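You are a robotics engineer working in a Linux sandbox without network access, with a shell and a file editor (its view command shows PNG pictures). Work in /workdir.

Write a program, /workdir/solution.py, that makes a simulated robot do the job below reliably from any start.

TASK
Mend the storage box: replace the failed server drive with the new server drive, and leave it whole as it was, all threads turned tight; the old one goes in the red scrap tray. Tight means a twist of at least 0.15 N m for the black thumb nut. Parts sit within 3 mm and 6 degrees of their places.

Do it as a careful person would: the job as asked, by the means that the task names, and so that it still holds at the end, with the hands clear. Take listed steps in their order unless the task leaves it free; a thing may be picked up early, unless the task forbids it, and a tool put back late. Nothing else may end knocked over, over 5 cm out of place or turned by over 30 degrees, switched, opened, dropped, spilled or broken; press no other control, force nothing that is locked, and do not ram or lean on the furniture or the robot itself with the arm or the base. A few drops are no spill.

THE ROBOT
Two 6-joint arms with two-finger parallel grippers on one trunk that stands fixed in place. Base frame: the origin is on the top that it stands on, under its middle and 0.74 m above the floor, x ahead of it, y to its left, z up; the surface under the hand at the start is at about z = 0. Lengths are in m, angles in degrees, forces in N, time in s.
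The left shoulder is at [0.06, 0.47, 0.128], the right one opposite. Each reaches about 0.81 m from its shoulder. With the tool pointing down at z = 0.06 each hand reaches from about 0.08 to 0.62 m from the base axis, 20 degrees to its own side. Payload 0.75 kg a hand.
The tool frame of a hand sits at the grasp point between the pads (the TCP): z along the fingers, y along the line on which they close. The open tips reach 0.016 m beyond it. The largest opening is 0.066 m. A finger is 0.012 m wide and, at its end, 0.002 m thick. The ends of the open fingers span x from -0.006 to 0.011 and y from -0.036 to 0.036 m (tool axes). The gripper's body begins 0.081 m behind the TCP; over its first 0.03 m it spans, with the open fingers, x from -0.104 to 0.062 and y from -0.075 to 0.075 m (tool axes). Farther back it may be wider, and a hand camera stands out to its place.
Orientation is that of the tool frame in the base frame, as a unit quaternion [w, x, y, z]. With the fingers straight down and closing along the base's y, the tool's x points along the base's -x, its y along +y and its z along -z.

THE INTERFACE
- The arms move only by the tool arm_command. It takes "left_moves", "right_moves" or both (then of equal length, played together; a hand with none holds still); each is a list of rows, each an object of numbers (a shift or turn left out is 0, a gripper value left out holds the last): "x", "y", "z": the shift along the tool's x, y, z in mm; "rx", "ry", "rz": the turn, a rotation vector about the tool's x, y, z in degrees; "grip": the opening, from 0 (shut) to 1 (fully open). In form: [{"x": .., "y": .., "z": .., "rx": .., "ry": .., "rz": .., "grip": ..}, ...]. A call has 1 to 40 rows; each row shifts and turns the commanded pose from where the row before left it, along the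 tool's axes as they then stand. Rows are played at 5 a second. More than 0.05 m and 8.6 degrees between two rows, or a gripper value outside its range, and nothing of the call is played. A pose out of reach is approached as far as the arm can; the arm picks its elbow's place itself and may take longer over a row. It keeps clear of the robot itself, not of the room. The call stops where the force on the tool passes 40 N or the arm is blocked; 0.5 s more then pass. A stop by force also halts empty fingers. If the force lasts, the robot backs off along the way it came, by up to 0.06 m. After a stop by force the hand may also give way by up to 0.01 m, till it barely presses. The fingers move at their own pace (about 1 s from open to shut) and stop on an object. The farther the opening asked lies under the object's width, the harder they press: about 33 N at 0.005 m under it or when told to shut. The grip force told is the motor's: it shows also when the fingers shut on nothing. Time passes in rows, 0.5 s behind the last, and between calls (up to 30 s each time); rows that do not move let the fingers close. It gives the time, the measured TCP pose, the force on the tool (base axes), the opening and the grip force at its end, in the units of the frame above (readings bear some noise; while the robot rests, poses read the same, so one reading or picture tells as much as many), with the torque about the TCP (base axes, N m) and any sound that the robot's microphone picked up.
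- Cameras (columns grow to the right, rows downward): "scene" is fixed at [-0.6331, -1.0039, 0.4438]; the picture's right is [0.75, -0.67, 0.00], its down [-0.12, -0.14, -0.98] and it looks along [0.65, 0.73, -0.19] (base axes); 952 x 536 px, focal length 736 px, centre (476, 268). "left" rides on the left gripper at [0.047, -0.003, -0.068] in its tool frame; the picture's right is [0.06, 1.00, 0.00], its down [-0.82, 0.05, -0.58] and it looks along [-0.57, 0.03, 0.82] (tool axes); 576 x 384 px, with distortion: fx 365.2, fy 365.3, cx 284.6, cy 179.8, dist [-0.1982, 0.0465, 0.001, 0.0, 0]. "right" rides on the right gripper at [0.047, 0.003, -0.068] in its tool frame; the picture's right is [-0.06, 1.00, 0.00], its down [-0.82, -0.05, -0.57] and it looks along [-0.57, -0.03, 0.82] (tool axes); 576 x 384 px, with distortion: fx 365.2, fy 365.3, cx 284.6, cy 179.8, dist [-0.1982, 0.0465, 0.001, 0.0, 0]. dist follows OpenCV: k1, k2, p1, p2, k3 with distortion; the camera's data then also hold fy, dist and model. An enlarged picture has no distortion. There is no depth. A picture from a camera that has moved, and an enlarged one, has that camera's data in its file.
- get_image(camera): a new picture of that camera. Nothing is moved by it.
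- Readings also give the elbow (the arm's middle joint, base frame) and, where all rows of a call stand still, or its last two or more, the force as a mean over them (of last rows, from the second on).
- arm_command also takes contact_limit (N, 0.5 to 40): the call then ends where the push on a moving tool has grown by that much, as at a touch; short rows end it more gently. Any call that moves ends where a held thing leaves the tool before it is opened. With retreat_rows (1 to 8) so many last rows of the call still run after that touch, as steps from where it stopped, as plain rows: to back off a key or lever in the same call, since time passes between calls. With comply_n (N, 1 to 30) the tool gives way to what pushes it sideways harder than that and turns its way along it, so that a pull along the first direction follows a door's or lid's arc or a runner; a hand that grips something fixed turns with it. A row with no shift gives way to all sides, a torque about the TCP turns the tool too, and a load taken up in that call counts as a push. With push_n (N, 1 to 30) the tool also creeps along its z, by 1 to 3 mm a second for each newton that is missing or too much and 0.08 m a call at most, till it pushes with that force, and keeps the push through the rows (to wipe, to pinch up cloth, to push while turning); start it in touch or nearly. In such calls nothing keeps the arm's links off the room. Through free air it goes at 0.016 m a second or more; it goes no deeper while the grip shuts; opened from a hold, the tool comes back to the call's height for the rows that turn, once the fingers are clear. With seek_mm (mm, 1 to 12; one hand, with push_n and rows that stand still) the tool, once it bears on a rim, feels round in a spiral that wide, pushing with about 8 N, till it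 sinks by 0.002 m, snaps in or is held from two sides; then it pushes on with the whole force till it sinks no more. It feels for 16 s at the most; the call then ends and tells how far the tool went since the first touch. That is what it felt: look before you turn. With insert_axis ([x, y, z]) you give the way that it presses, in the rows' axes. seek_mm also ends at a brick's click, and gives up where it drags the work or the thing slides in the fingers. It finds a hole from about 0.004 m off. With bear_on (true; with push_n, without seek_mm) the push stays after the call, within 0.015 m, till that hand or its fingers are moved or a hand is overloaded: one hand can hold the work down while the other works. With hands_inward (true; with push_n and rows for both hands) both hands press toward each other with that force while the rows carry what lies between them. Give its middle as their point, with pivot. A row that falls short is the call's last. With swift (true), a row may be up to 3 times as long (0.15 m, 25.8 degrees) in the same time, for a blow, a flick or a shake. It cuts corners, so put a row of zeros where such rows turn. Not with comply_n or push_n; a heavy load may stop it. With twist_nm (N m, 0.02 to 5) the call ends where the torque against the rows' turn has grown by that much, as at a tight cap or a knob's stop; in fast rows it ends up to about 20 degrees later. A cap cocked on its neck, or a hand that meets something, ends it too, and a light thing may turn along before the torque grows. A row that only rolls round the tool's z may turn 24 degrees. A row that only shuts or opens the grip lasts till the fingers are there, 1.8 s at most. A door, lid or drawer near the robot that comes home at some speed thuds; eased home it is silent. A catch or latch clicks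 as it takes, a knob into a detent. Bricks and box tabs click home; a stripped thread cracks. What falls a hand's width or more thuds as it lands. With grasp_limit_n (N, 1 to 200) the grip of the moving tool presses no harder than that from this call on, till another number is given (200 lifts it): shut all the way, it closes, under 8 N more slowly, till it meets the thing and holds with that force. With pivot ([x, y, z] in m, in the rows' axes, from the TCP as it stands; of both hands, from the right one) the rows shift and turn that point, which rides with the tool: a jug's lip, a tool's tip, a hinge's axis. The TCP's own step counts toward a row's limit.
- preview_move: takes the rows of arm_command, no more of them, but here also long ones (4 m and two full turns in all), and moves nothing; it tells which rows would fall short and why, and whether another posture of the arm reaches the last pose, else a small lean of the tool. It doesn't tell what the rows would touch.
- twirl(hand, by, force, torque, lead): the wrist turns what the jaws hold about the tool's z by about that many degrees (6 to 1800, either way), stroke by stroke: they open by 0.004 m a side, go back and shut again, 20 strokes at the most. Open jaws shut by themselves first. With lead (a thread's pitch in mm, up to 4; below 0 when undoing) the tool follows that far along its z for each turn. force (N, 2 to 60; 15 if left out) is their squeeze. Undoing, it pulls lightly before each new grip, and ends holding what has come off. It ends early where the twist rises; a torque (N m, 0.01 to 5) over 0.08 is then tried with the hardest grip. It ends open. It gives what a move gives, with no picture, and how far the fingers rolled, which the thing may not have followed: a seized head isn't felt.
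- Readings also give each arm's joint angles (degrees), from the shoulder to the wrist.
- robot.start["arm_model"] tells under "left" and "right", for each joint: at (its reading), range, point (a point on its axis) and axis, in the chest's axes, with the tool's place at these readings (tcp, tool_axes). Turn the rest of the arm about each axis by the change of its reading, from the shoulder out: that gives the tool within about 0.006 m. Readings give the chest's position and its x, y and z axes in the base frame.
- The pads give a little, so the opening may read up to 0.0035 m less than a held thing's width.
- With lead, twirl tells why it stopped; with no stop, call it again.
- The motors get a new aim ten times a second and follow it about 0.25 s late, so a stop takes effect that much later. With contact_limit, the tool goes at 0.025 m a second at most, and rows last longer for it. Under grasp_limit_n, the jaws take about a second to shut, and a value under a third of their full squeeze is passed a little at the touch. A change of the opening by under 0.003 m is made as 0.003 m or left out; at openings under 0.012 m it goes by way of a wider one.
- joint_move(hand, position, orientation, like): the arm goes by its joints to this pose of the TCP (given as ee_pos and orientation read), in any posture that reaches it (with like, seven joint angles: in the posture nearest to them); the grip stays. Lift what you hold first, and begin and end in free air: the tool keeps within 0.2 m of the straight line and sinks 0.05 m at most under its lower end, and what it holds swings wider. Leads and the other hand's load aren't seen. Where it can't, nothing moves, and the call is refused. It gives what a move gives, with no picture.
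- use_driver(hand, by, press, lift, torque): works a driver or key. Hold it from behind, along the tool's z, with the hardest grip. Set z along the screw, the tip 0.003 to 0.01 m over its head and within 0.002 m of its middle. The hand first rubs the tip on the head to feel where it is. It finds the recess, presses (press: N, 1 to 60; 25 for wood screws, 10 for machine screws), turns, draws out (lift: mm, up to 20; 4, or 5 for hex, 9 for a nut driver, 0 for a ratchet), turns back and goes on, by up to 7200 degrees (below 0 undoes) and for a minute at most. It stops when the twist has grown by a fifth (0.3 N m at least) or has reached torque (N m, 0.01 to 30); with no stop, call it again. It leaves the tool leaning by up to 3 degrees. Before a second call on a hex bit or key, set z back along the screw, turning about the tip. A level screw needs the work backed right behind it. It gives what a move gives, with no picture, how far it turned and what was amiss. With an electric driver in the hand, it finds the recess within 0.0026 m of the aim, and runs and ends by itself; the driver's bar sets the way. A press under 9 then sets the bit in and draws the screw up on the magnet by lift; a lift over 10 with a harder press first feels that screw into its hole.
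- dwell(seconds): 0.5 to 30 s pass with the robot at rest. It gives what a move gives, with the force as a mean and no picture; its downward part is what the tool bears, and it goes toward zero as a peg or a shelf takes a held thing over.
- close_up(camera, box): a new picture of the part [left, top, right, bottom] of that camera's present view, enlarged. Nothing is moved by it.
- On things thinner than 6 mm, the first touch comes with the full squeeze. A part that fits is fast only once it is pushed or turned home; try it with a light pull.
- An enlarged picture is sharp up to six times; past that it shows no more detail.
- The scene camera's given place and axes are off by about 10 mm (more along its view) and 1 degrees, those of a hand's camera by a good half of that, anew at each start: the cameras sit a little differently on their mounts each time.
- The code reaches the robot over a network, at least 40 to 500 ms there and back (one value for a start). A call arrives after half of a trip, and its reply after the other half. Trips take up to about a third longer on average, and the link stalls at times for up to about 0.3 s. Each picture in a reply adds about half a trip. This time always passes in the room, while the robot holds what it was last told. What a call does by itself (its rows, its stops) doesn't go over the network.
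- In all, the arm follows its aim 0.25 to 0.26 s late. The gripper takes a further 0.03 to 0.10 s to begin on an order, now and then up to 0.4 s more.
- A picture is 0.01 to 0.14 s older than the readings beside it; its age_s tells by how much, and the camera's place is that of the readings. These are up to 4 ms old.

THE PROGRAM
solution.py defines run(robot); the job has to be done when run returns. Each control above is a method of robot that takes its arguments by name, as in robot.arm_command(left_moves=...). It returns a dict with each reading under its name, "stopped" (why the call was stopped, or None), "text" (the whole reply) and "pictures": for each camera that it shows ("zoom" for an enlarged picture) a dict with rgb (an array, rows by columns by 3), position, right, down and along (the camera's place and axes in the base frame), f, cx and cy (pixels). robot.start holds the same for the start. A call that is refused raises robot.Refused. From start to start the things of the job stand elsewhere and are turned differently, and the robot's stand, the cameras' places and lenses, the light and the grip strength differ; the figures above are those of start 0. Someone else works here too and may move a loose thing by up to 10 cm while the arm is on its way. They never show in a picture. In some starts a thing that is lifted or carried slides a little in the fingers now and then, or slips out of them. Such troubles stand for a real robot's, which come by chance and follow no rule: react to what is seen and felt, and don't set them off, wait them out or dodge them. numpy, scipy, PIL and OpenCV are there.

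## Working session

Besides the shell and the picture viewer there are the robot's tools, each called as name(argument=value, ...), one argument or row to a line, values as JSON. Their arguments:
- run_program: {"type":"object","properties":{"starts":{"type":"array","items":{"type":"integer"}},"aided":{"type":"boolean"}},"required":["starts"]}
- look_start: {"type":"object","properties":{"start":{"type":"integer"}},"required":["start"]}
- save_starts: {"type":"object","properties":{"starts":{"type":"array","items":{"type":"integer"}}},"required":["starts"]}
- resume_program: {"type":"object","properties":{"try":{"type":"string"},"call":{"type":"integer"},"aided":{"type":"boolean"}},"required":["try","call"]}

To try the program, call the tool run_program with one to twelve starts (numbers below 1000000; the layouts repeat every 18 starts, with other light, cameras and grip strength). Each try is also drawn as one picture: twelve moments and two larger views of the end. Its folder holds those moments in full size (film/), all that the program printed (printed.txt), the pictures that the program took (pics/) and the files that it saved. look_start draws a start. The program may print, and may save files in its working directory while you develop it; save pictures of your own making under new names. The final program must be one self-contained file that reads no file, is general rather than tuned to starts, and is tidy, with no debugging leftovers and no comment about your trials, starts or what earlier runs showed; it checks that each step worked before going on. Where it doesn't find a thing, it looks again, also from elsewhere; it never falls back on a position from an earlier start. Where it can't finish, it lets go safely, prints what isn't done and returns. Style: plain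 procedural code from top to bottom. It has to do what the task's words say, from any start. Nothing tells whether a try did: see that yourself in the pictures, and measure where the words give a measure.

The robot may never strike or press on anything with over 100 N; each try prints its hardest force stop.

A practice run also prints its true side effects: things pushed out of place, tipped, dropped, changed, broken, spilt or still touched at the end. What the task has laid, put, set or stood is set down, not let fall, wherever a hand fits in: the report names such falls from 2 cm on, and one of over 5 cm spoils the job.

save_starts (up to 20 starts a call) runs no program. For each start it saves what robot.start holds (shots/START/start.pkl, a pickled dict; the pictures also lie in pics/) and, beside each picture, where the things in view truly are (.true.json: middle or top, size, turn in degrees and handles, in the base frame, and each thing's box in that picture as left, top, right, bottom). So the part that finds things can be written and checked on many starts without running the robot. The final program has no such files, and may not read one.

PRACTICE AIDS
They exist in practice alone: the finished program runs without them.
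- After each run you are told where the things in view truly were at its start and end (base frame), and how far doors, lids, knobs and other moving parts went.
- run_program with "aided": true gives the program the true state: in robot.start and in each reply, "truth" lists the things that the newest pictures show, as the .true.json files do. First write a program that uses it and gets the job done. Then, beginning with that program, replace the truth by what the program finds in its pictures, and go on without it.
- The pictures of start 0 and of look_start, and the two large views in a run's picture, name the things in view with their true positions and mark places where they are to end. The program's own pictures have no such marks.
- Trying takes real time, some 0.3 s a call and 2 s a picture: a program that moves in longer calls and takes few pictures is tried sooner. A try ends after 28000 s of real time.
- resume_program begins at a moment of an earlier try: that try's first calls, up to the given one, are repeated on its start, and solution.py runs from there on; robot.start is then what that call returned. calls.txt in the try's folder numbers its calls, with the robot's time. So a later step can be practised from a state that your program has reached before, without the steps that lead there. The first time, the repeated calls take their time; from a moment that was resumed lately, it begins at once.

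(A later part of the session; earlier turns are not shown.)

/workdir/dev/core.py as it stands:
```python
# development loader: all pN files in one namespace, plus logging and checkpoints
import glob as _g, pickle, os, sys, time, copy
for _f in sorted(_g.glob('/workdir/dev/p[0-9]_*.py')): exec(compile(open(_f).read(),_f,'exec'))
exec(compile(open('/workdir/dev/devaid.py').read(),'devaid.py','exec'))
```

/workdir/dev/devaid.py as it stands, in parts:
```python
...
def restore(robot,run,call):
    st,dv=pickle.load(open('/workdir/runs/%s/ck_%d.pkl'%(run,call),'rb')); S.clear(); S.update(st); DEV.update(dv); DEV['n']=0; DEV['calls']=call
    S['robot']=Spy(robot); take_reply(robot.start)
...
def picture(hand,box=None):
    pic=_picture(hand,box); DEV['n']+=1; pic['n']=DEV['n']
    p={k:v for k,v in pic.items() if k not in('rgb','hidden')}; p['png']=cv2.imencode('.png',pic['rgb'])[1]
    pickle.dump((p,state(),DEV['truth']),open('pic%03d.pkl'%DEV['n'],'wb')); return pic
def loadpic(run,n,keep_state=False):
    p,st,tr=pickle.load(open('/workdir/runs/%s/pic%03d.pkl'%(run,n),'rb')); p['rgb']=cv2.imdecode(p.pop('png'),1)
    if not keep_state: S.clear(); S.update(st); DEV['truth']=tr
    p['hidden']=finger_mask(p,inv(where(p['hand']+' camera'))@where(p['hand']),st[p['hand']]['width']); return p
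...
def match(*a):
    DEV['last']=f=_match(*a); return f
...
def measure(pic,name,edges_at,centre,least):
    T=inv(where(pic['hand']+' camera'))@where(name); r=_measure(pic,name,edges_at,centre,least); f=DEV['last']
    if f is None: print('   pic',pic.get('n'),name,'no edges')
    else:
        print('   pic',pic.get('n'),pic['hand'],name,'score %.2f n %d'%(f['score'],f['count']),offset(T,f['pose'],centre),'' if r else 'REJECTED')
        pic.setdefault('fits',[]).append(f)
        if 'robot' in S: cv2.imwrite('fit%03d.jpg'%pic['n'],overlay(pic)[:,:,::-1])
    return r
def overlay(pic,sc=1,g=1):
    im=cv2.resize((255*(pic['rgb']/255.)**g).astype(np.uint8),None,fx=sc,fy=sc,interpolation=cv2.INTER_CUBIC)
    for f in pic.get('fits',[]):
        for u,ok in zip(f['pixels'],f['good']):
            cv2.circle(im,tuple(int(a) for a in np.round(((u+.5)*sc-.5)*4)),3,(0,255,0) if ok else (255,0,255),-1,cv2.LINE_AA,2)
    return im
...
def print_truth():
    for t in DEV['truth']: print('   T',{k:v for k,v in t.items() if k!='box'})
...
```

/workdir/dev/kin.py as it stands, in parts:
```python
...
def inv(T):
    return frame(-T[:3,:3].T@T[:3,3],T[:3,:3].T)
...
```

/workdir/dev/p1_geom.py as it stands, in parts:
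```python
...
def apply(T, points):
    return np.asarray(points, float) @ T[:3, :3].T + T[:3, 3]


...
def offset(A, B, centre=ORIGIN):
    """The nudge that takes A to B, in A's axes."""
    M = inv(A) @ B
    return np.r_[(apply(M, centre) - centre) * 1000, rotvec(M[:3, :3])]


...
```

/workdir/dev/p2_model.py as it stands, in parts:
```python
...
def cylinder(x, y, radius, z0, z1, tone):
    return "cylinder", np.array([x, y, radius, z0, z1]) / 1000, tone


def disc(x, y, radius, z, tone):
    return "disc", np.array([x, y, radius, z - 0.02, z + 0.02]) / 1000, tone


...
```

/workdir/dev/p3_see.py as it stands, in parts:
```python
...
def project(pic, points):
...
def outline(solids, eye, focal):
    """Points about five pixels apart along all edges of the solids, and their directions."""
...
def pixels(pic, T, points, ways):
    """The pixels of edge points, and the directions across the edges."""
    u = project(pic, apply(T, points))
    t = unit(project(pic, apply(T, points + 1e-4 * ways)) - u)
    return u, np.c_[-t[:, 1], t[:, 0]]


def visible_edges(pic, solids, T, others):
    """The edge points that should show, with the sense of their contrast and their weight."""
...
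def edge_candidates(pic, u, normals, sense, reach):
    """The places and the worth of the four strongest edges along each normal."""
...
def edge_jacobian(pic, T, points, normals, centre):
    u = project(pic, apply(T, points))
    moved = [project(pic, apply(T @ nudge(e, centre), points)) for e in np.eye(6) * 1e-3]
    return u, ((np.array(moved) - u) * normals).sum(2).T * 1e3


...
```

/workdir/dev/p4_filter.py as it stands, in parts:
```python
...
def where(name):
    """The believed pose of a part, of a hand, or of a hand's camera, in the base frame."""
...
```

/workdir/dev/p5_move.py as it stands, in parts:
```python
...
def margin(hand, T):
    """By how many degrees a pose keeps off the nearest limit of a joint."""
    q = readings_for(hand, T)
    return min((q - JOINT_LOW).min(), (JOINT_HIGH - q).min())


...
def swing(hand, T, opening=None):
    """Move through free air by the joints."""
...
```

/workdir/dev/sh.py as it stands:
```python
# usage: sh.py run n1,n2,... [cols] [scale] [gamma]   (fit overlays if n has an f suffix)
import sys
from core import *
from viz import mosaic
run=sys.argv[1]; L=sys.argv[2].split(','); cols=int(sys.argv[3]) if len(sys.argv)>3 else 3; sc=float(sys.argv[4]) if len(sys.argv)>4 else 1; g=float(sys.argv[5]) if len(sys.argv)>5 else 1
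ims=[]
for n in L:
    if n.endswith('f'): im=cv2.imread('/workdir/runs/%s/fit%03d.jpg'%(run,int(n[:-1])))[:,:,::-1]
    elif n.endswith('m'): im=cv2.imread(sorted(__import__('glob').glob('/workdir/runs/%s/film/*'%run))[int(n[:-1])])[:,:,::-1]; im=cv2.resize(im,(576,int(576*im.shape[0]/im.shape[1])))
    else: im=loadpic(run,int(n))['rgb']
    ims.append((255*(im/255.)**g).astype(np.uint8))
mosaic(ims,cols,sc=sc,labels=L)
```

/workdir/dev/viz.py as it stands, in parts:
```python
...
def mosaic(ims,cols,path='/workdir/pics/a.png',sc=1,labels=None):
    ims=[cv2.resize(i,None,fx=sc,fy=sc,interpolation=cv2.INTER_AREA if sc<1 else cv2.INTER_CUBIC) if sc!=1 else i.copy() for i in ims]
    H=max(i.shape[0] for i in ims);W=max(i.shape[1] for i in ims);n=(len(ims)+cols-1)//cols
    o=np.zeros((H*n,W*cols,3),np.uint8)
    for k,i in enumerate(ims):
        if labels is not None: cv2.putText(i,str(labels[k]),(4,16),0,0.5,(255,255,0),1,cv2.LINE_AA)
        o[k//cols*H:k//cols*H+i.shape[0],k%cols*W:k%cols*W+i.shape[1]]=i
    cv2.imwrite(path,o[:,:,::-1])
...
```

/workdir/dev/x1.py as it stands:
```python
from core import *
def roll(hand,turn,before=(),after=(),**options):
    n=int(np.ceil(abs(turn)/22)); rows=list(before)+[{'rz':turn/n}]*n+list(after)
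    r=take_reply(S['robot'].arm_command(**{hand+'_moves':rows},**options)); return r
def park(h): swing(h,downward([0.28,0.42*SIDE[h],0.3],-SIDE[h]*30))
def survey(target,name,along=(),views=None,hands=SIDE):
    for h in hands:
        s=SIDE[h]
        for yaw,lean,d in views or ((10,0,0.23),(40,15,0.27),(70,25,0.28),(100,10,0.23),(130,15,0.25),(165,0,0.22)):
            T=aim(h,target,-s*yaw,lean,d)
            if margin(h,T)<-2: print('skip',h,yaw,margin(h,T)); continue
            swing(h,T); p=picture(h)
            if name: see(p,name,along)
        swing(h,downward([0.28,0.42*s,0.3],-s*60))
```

View /workdir/pics/a.png

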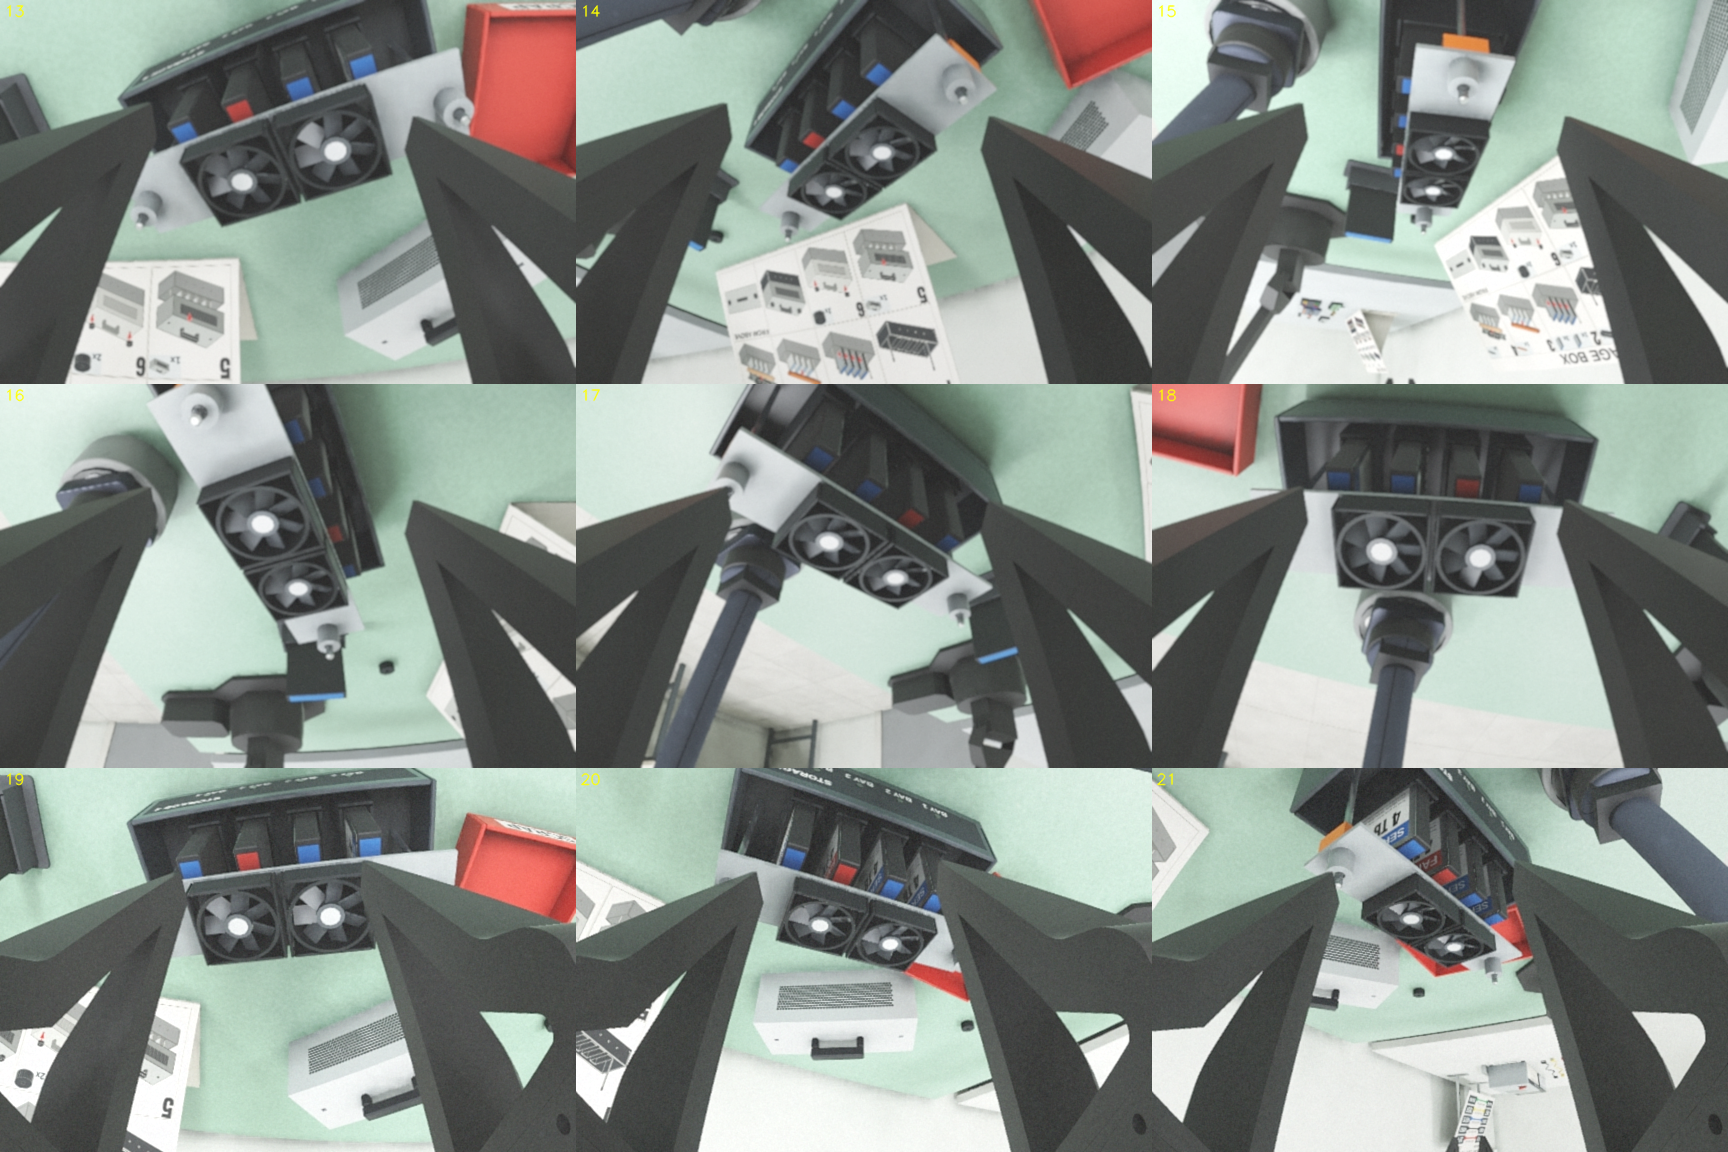

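View /workdir/runs/014_start0/film.png

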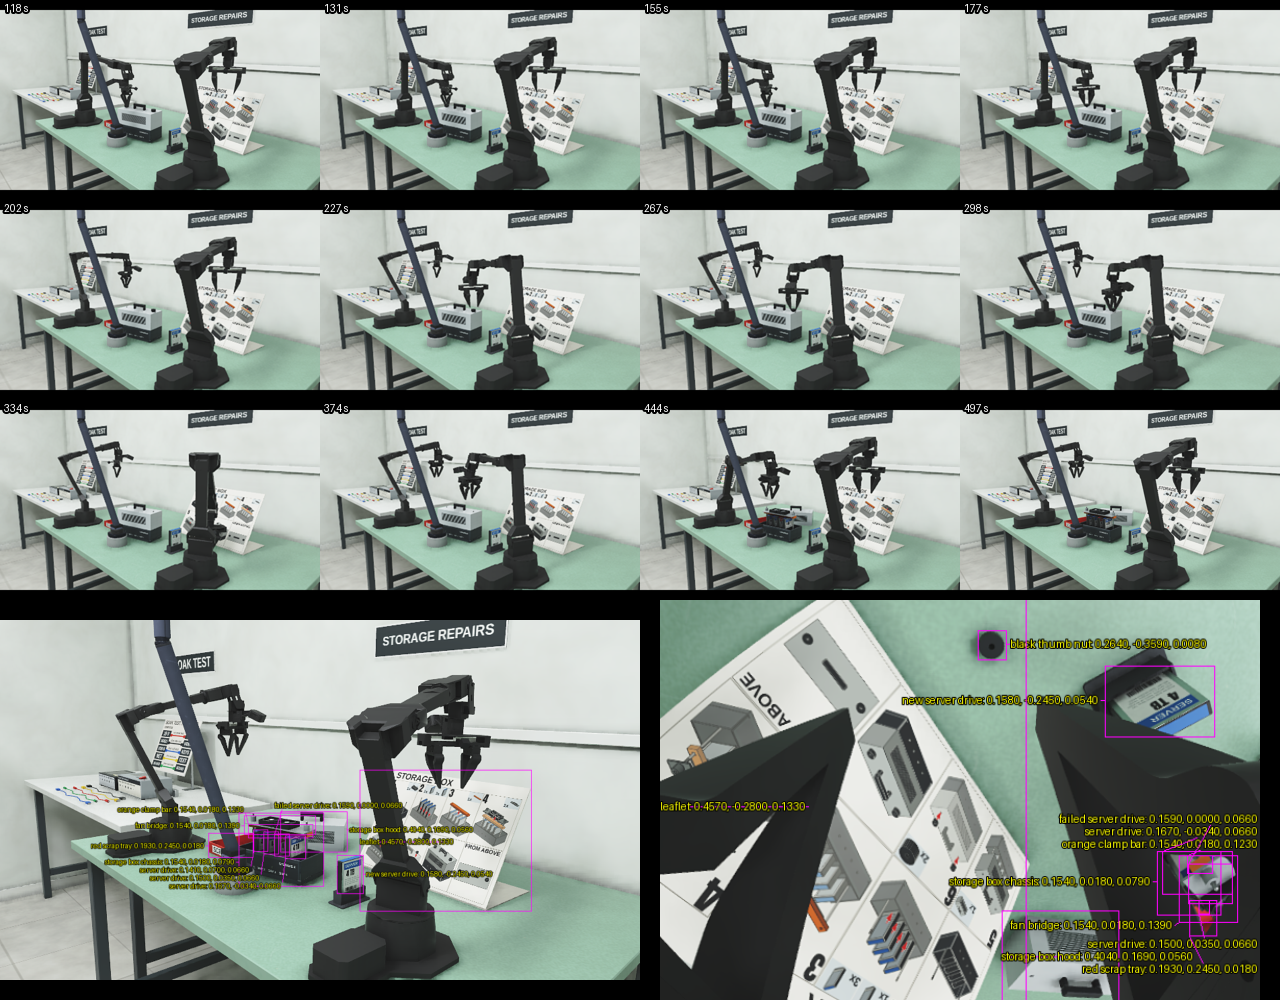

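```bash
cd /workdir && cat > solution.py <<'E'
import sys; sys.path.insert(0,'/workdir/dev')
from x1 import *
def zoom_on(h,pt,half):
    pic=picture(h); u=project(pic,apply(inv(where(h+' camera')),np.array(pt)))
    x0=int(np.clip(u[0]-half*1.5,0,576-3*half)); y0=int(np.clip(u[1]-half,0,384-2*half))
    return picture(h,[x0,y0,x0+3*half,y0+2*half])
def run(robot):
    restore(robot,'014_start0',197)
    C=lambda *p:apply(where('chassis'),np.array(p)/1000)
    h='left'
    for yaw,lean,d,pt,half in ((14,-25,0.2,(0,0,140),110),(14,35,0.2,(0,0,130),120),(-76,-30,0.15,(-90,0,145),50),(-76,35,0.17,(-90,0,130),70),(-30,30,0.17,(-90,0,130),70),(-166,30,0.22,(0,0,120),110)):
        T=aim(h,C(*pt),yaw,lean,d,-0.25); print(yaw,lean,margin(h,T),T[:3,3])
        if margin(h,T)<-2 or T[2,3]<0.175: continue
        swing(h,T); zoom_on(h,C(*pt),half)
    park(h)
    h='right'
    for yaw,lean,d,pt,half in ((14,20,0.2,(158,-245,60),80),(104,30,0.2,(158,-245,50),80),(60,-20,0.2,(158,-245,50),80),(170,10,0.2,(158,-245,50),80)):
        pt=np.array(pt)/1000
        T=aim(h,pt,yaw,lean,d,-0.25); print(yaw,lean,margin(h,T),T[:3,3])
        if margin(h,T)<-2 or T[2,3]<0.125: continue
        swing(h,T); zoom_on(h,pt,half)
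    print_truth()
E
```

```text
(no output)
```

resume_program(
  try="014_start0",
  call=197,
  aided=true,
)

```text
start 0: the program ran to its end; ended at 491 s after 25 calls; force stops 0; side effects: none; picture: runs/015_start0/film.png
truly, at the start (base frame, m): storage box chassis middle [0.154, 0.017, 0.079], turned -76.0 degrees; storage box hood middle [0.154, 0.017, 0.125], turned -76.0 degrees; new server drive middle [0.158, -0.245, 0.054], turned -90.0 degrees; black thumb nut middle [0.132, 0.105, 0.158], turned -76.0 degrees; black thumb nut middle [0.176, -0.07, 0.158], turned -76.0 degrees; red scrap tray middle [0.193, 0.245, 0.018], turned -90.0 degrees; leaflet middle [0.457, -0.28, 0.133], turned -93.0 degrees
truly, at the end (base frame, m): storage box chassis middle [0.154, 0.018, 0.079], turned -76.0 degrees; orange clamp bar middle [0.154, 0.018, 0.123], turned -76.0 degrees; fan bridge middle [0.154, 0.018, 0.139], turned -76.0 degrees; storage box hood middle [0.405, 0.169, 0.056], turned -50.0 degrees; server drive middle [0.141, 0.07, 0.066], turned -76.0 degrees; server drive middle [0.15, 0.035, 0.066], turned -76.0 degrees; new server drive middle [0.158, -0.245, 0.054], turned -90.0 degrees; server drive middle [0.167, -0.034, 0.066], turned -76.0 degrees; failed server drive middle [0.159, 0.0, 0.066], turned -76.0 degrees; leaflet middle [0.457, -0.28, 0.133], turned -93.0 degrees; red scrap tray middle [0.193, 0.245, 0.018], turned -90.0 degrees
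14 -25 13.095311141650953 [0.19 0.02 0.26]
14 35 -1.4799527580451723 [ 0.07 -0.01  0.22]
-76 -30 -5.666754743154442 [0.14 0.08 0.21]
-76 35 19.84675168222229 [0.12 0.17 0.2 ]
-30 30 -2.4376949221278608 [0.08 0.14 0.2 ]
-166 30 12.807500543285656 [0.26 0.04 0.23]
14 20 0.009041274665975152 [ 0.09 -0.26  0.17]
104 30 20.267500753219736 [ 0.18 -0.33  0.14]
60 -20 23.642579833907703 [ 0.17 -0.23  0.18]
170 10 38.59899190720466 [ 0.21 -0.25  0.17]
   T {'name': 'storage box chassis', 'centre': [0.154, 0.018, 0.079], 'size': [0.22, 0.104, 0.157], 'yaw': -76.0, 'tilt': 0, 'foot_top_z': [0.0, 0.157]}
   T {'name': 'orange clamp bar', 'centre': [0.154, 0.018, 0.123], 'size': [0.2, 0.024, 0.014], 'yaw': -76.0, 'tilt': 0, 'foot_top_z': [0.116, 0.13]}
   T {'name': 'fan bridge', 'centre': [0.154, 0.018, 0.139], 'size': [0.2, 0.052, 0.018], 'yaw': -76.0, 'tilt': 0, 'foot_top_z': [0.13, 0.148]}
   T {'name': 'storage box hood', 'centre': [0.405, 0.169, 0.056], 'size': [0.22, 0.104, 0.112], 'yaw': -50.0, 'tilt': 0, 'foot_top_z': [0.0, 0.112]}
   T {'name': 'server drive', 'centre': [0.141, 0.07, 0.066], 'size': [0.015, 0.07, 0.1], 'yaw': -76.0, 'tilt': 0, 'foot_top_z': [0.016, 0.116]}
   T {'name': 'server drive', 'centre': [0.15, 0.035, 0.066], 'size': [0.015, 0.07, 0.1], 'yaw': -76.0, 'tilt': 0, 'foot_top_z': [0.016, 0.116]}
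   T {'name': 'new server drive', 'centre': [0.158, -0.245, 0.054], 'size': [0.015, 0.07, 0.1], 'yaw': -90.0, 'tilt': 0, 'foot_top_z': [0.004, 0.104]}
   T {'name': 'server drive', 'centre': [0.167, -0.034, 0.066], 'size': [0.015, 0.07, 0.1], 'yaw': -76.0, 'tilt': 0, 'foot_top_z': [0.016, 0.116]}
   T {'name': 'black thumb nut', 'centre': [0.357, 0.418, 0.008], 'size': [0.024, 0.024, 0.015], 'yaw': 29.0, 'tilt': 0, 'foot_top_z': [0.0, 0.015]}
   T {'name': 'black thumb nut', 'centre': [0.264, -0.359, 0.008], 'size': [0.024, 0.024, 0.015], 'yaw': -4.0, 'tilt': 0, 'foot_top_z': [0.0, 0.015]}
   T {'name': 'failed server drive', 'centre': [0.159, 0.0, 0.066], 'size': [0.015, 0.07, 0.1], 'yaw': -76.0, 'tilt': 0, 'foot_top_z': [0.016, 0.116]}
   T {'name': 'leaflet', 'centre': [0.457, -0.28, 0.133], 'size': [0.42, 0.193, 0.265], 'yaw': -93.0, 'tilt': 0, 'foot_top_z': [0.0, 0.265]}
   T {'name': 'red scrap tray', 'centre': [0.193, 0.245, 0.018], 'size': [0.14, 0.17, 0.035], 'yaw': -90.0, 'tilt': 0, 'foot_top_z': [0.0, 0.035]}
```

```bash
cd /workdir/dev && cat viz.py | head -40; python - <<'E'
from core import *
for n in range(1,17):
    p=loadpic('015_start0',n); print(n,p['rgb'].shape,p['f'],p['cx'],p['cy'])
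E
python sh.py 015_start0 2,4,6,8 2 1 0.6
```

```text
from kin import *
import glob
def load(run,i): return pickle.load(open(f'/workdir/runs/{run}/snap{i:03d}.pkl','rb'))
def project(pic,P):
    P=np.asarray(P,float); x=P[...,0]/P[...,2]; y=P[...,1]/P[...,2]
    if 'dist' in pic:
        k1,k2,p1,p2,_=pic['dist']; r2=x*x+y*y; g=1+k1*r2+k2*r2*r2
        x,y=x*g+2*p1*x*y+p2*(r2+2*x*x),y*g+p1*(r2+2*y*y)+2*p2*x*y
    return np.stack([pic['f']*x+pic['cx'],pic.get('fy',pic['f'])*y+pic['cy']],-1)
def boxedges(lo,hi):
    E=[]
    for a in range(3):
        b,c=(a+1)%3,(a+2)%3
        for i in (lo,hi):
            for j in (lo,hi):
                p=np.zeros(3);p[b]=i[b];p[c]=j[c];q=p.copy();p[a]=lo[a];q[a]=hi[a];E.append((p,q))
    return E
def drawedges(im,pic,T,E,col=(255,0,255),sc=1):
    for p,q in E:
        P=apply(T,np.linspace(p,q,20)); P=P[(P[:,2]>0.01)&(np.hypot(P[:,0],P[:,1])<1.4*P[:,2])]
        if len(P)>1: cv2.polylines(im,[np.round(((project(pic,P)+.5)*sc-.5)*8).astype(np.int32)],False,col,1,cv2.LINE_AA,3)
def mosaic(ims,cols,path='/workdir/pics/a.png',sc=1,labels=None):
    ims=[cv2.resize(i,None,fx=sc,fy=sc,interpolation=cv2.INTER_AREA if sc<1 else cv2.INTER_CUBIC) if sc!=1 else i.copy() for i in ims]
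    H=max(i.shape[0] for i in ims);W=max(i.shape[1] for i in ims);n=(len(ims)+cols-1)//cols
    o=np.zeros((H*n,W*cols,3),np.uint8)
    for k,i in enumerate(ims):
        if labels is not None: cv2.putText(i,str(labels[k]),(4,16),0,0.5,(255,255,0),1,cv2.LINE_AA)
        o[k//cols*H:k//cols*H+i.shape[0],k%cols*W:k%cols*W+i.shape[1]]=i
    cv2.imwrite(path,o[:,:,::-1])
def truthpose(truth,name):
    t=[x for x in truth if x['name']==name][0]
    return frame([t['centre'][0],t['centre'][1],0],rot([0,0,t['yaw']]))
def gam(im,g=0.6): return (255*(im/255.)**g).astype(np.uint8)
1 (384, 576, 3) 365.2 284.6 179.8
2 (384, 576, 3) 576.6 289.0 316.0
3 (384, 576, 3) 365.2 284.6 179.8
4 (384, 576, 3) 523.5 285.4 290.4
5 (384, 576, 3) 365.2 284.6 179.8
6 (384, 576, 3) 931.0 289.5 447.3
7 (384, 576, 3) 365.2 284.6 179.8
8 (384, 576, 3) 576.6 292.9 316.1
9 (384, 576, 3) 365.2 284.6 179.8
10 (384, 576, 3) 801.6 299.4 427.4
11 (384, 576, 3) 365.2 284.6 179.8
12 (384, 576, 3) 797.3 324.1 427.2
13 (384, 576, 3) 365.2 284.6 179.8
14 (384, 576, 3) 803.5 286.9 427.5
15 (384, 576, 3) 365.2 284.6 179.8
16 (384, 576, 3) 800.6 304.3 427.3
```

View /workdir/pics/a.png

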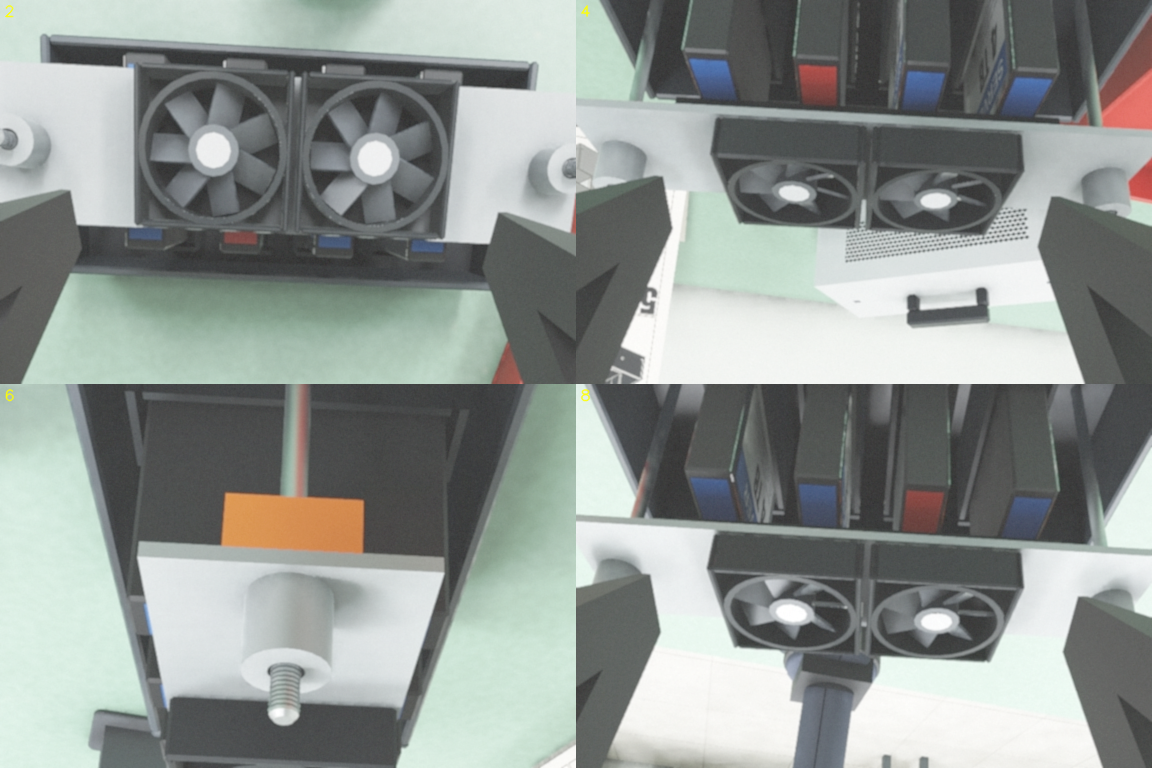

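```bash
cd /workdir/dev && python sh.py 015_start0 10,12,14,16 2 1.3 0.6
```

```text
(no output)
```

View /workdir/pics/a.png

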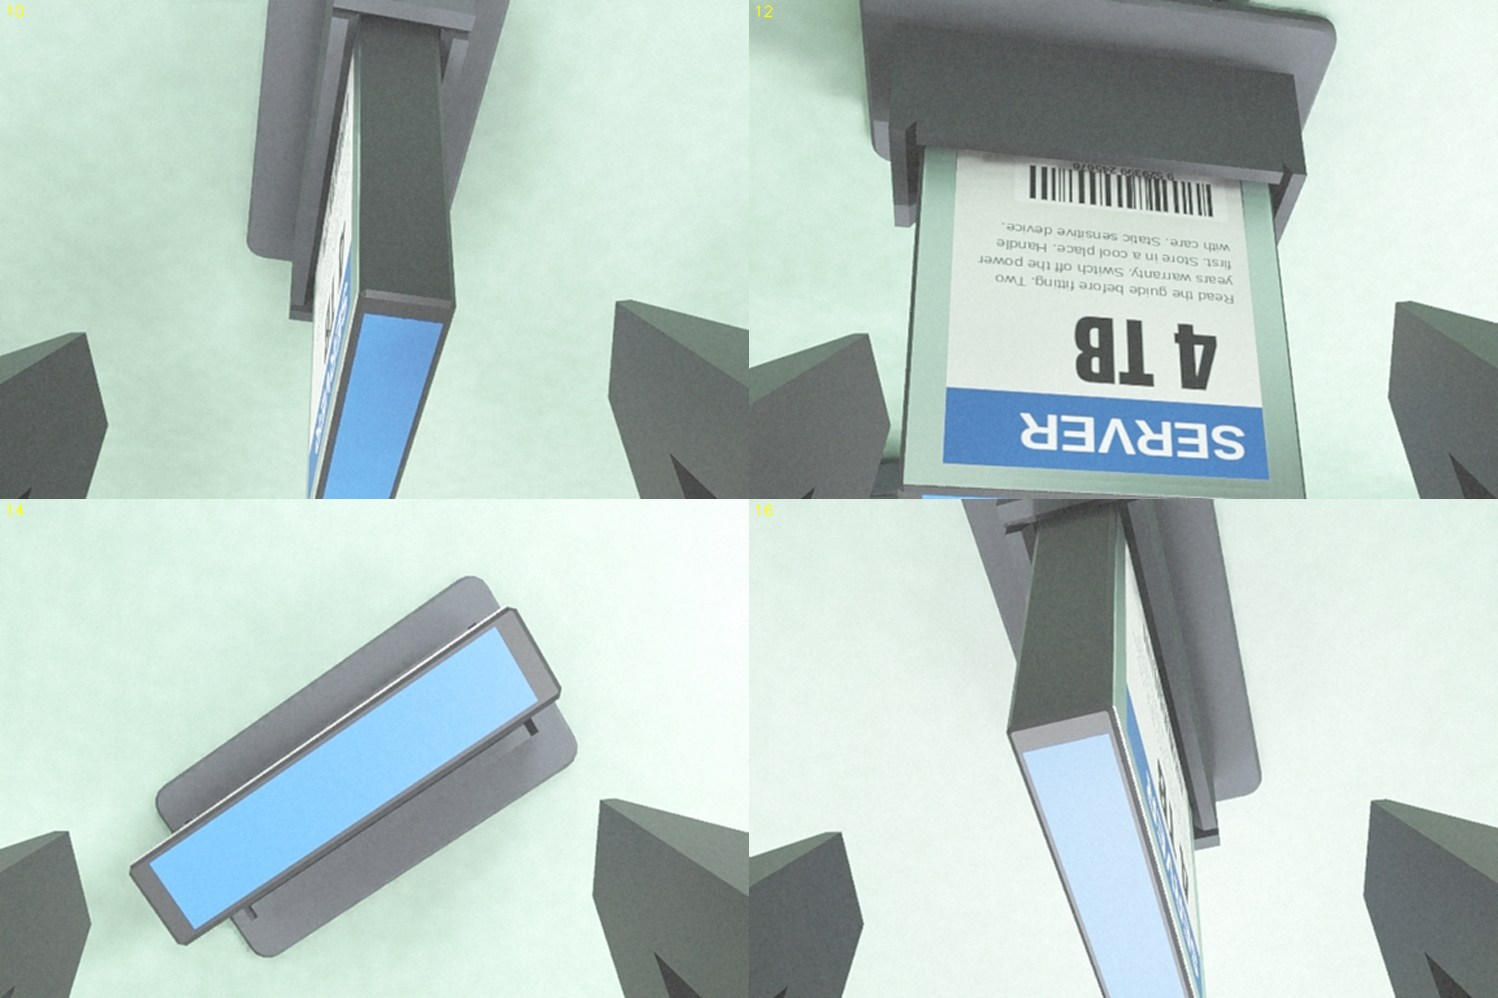

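```bash
cd /workdir/dev && cat > refine.py <<'E'
# refine model dimensions on logged pictures: per-picture pose with filter prior, shared dimensions
from core import *
from viz import mosaic
def refine(make,par,items,anchor,others_fn=None,rounds=4,fixed=(),prior_sd=2.0,show=None,sc=1.5,g=0.6,cols=2,loose=1.0,pose_fn=None):
    """make(par)->solids in the frame of part `anchor`; items: [(run,n)]"""
    par=dict(par); keys=[k for k in par if k not in fixed]; p0=dict(par); data=[]
    for run,n in items:
        pic=loadpic(run,n); eye=inv(where(pic['hand']+' camera'))
        T=eye@(pose_fn() if pose_fn else where(anchor))
        others=others_fn() if others_fn else []
        data.append(dict(pic=pic,T=T,T0=T,others=others))
    doubt=np.diag(np.array([1.5,1.5,1.5,.5,.5,.5])**2)*loose**2
    for r in range(rounds):
        H=np.eye(len(keys))/prior_sd**2; b=np.array([(p0[k]-par[k]) for k in keys])/prior_sd**2
        solids=make(par)
        for d in data:
            pic=d['pic']; at=lambda T:visible_edges(pic,solids,T,[(m,T@P) for m,P in d['others']])
            c=at(d['T'])[0].mean(0)
            f=match(pic,at,d['T0'],c,doubt); d['T']=T=f['pose']; pic['fits']=[f]; d['f']=f
            pts,ways,sense,weight=at(T); eye=inv(T)[:3,3]
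            allp=outline(solids,eye,pic['f'])[0]; idx=np.array([np.abs(allp-p).sum(1).argmin() for p in pts])
            u,nrm=pixels(pic,T,pts,ways); J=edge_jacobian(pic,T,pts,nrm,c)[1]
            D=[]
            for k in keys:
                q=dict(par); q[k]+=1e-4; a=outline(make(q),eye,pic['f'])[0]
                D.append(((project(pic,apply(T,a[idx]))-u)*nrm).sum(1)*1e4 if len(a)==len(allp) else 0*weight)
            D=np.array(D).T
            width=[3,2,1.2,0.8,0.8,0.8,0.8,0.8][r]
            places,worth=edge_candidates(pic,u,nrm,sense,int(3*width+1))
            chance=worth*np.exp(-.5*(places/width)**2); share=chance/(chance.sum(1,keepdims=True)+.15)*weight[:,None]/(6*width**2)
            w=share.sum(1); m=(share*places).sum(1); A=np.c_[J,D]; HH=(A.T*w)@A; bb=A.T@m
            pr=np.linalg.inv(doubt); HH[:6,:6]+=pr; bb[:6]-=pr@offset(d['T0'],T,c)
            K=HH[6:,:6]@np.linalg.inv(HH[:6,:6]); H+=HH[6:,6:]-K@HH[:6,6:]; b+=bb[6:]-K@bb[:6]
        st=np.linalg.solve(H,b); sd=np.sqrt(np.diag(np.linalg.inv(H)))
        for k,s in zip(keys,st): par[k]+=s
    print(' '.join('%s=%.2f(%.2f)'%(k,par[k],s) for k,s in zip(keys,sd)))
    for d,(run,n) in zip(data,items): print(run,n,'score %.2f n %d'%(d['f']['score'],d['f']['count']),offset(d['T0'],d['T'],c))
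    if show is not None: mosaic([overlay(data[i]['pic'],sc,g) for i in show],cols)
    return par
E
cat > r_bridge.py <<'E'
from refine import *
def make(p):
    z=130
    s=[box(-100,100,-26,26,z,z+p['t'],LIGHT)]
    for k in (1,-1):
        s+=[box(k*p['fi'],k*p['fo'],-p['fy'],p['fy'],z+p['t'],z+p['fz'],DARK),disc(k*p['hx'],0,p['hr'],z+p['hz'],LIGHT),cylinder(90*k,0,p['br'],z+p['t'],z+18,LIGHT-0.1),cylinder(90*k,0,2.5,0,157,LIGHT)]
    s+=[box(-100,100,-12,12,116,130,MIDDLE)]
    s+=[box(-p['cx'],p['cx'],k*(p['cy']-p['cw']),k*p['cy'],0,p['cz'],DARK) for k in (1,-1)]
    s+=[box(k*(p['cx']-p['cw']),k*p['cx'],-p['cy']+p['cw'],p['cy']-p['cw'],0,p['cz'],DARK) for k in (1,-1)]
    s+=[box(-108,108,-50,50,0,5,DARK)]
    for x in (-54,-18,18,54): s+=[box(x-7.5,x+7.5,-35,35,16,116,DARK),box(x-p['sx'],x+p['sx'],-p['sy'],p['sy'],116,116.05,0.4)]
    return s
par=dict(t=3,fi=1,fo=51,fy=25,fz=18,hx=26,hr=5.5,hz=17,br=8,cx=110,cy=52,cz=68,cw=3,sx=6,sy=31)
items=[('015_start0',n) for n in (2,4,6,8,1,3,5,7)]+[('014_start0',n) for n in range(13,25)]
refine(make,par,items,'chassis',show=[0,1,2,3],rounds=5)
E
time python r_bridge.py
```

```text
t=3.04(0.04) fi=1.15(0.06) fo=50.60(0.05) fy=24.82(0.04) fz=17.48(0.07) hx=26.00(2.00) hr=5.50(2.00) hz=17.00(2.00) br=7.87(0.03) cx=109.82(0.13) cy=51.63(0.06) cz=66.98(0.20) cw=2.74(0.06) sx=6.14(0.03) sy=30.93(0.04)
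015_start0 2 score 0.74 n 668 [-1.5685 -1.3522  1.0927 -0.6991  0.0984 -0.1854]
015_start0 4 score 0.68 n 745 [-0.7731  0.5354 -0.2183 -0.1991  0.2926  0.0661]
015_start0 6 score 0.79 n 784 [-0.9522  0.349  -0.0758 -0.4671 -0.0709  0.2274]
015_start0 8 score 0.60 n 717 [ 0.8311 -0.7267  0.7181 -0.4636 -0.2706  0.3103]
015_start0 1 score 0.73 n 444 [-1.2222 -1.17    0.5188 -0.6567  0.1805 -0.0671]
015_start0 3 score 0.73 n 552 [-0.6769  0.5349 -0.5553 -0.323   0.3109  0.0893]
015_start0 5 score 0.74 n 381 [-1.2579 -0.0491 -0.6415 -0.3197  0.2233  0.0632]
015_start0 7 score 0.58 n 442 [ 0.6871 -0.8214  0.417  -0.3981 -0.2616  0.2655]
014_start0 13 score 0.72 n 520 [-0.2058 -0.1284 -0.396  -0.0351  0.0153  0.066 ]
014_start0 14 score 0.77 n 572 [-0.0365 -0.5047 -0.775   0.0343  0.0711 -0.0207]
014_start0 15 score 0.86 n 536 [-0.4944 -0.7813 -0.6521 -0.2837  0.1179 -0.0784]
014_start0 16 score 0.82 n 597 [-0.4915 -0.0773 -0.6028 -0.7297  0.068   0.079 ]
014_start0 17 score 0.67 n 489 [ 0.0816 -0.0449 -0.0211 -0.2162 -0.1348  0.1125]
014_start0 18 score 0.53 n 397 [-1.622  -0.6749 -0.7042 -0.7277  0.026   0.1171]
014_start0 19 score 0.74 n 438 [ 0.0018  0.0327 -0.1281  0.4022  0.0411  0.1072]
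014_start0 20 score 0.80 n 431 [ 0.3026  0.1467 -0.6552  0.4966 -0.1232  0.015 ]
014_start0 21 score 0.83 n 516 [-0.5452 -1.1192 -0.7707  0.165  -0.0312 -0.0705]
014_start0 22 score 0.91 n 439 [ 0.4086 -0.16    0.5549  0.0831 -0.3161 -0.0329]
014_start0 23 score 0.80 n 529 [ 0.109   0.4997  0.6988 -0.1592 -0.3379  0.0204]
014_start0 24 score 0.63 n 368 [-0.7371  0.5305 -0.0978 -0.0451 -0.0182 -0.1122]
real	0m47.514s
user	1m3.103s
sys	0m1.636s
```

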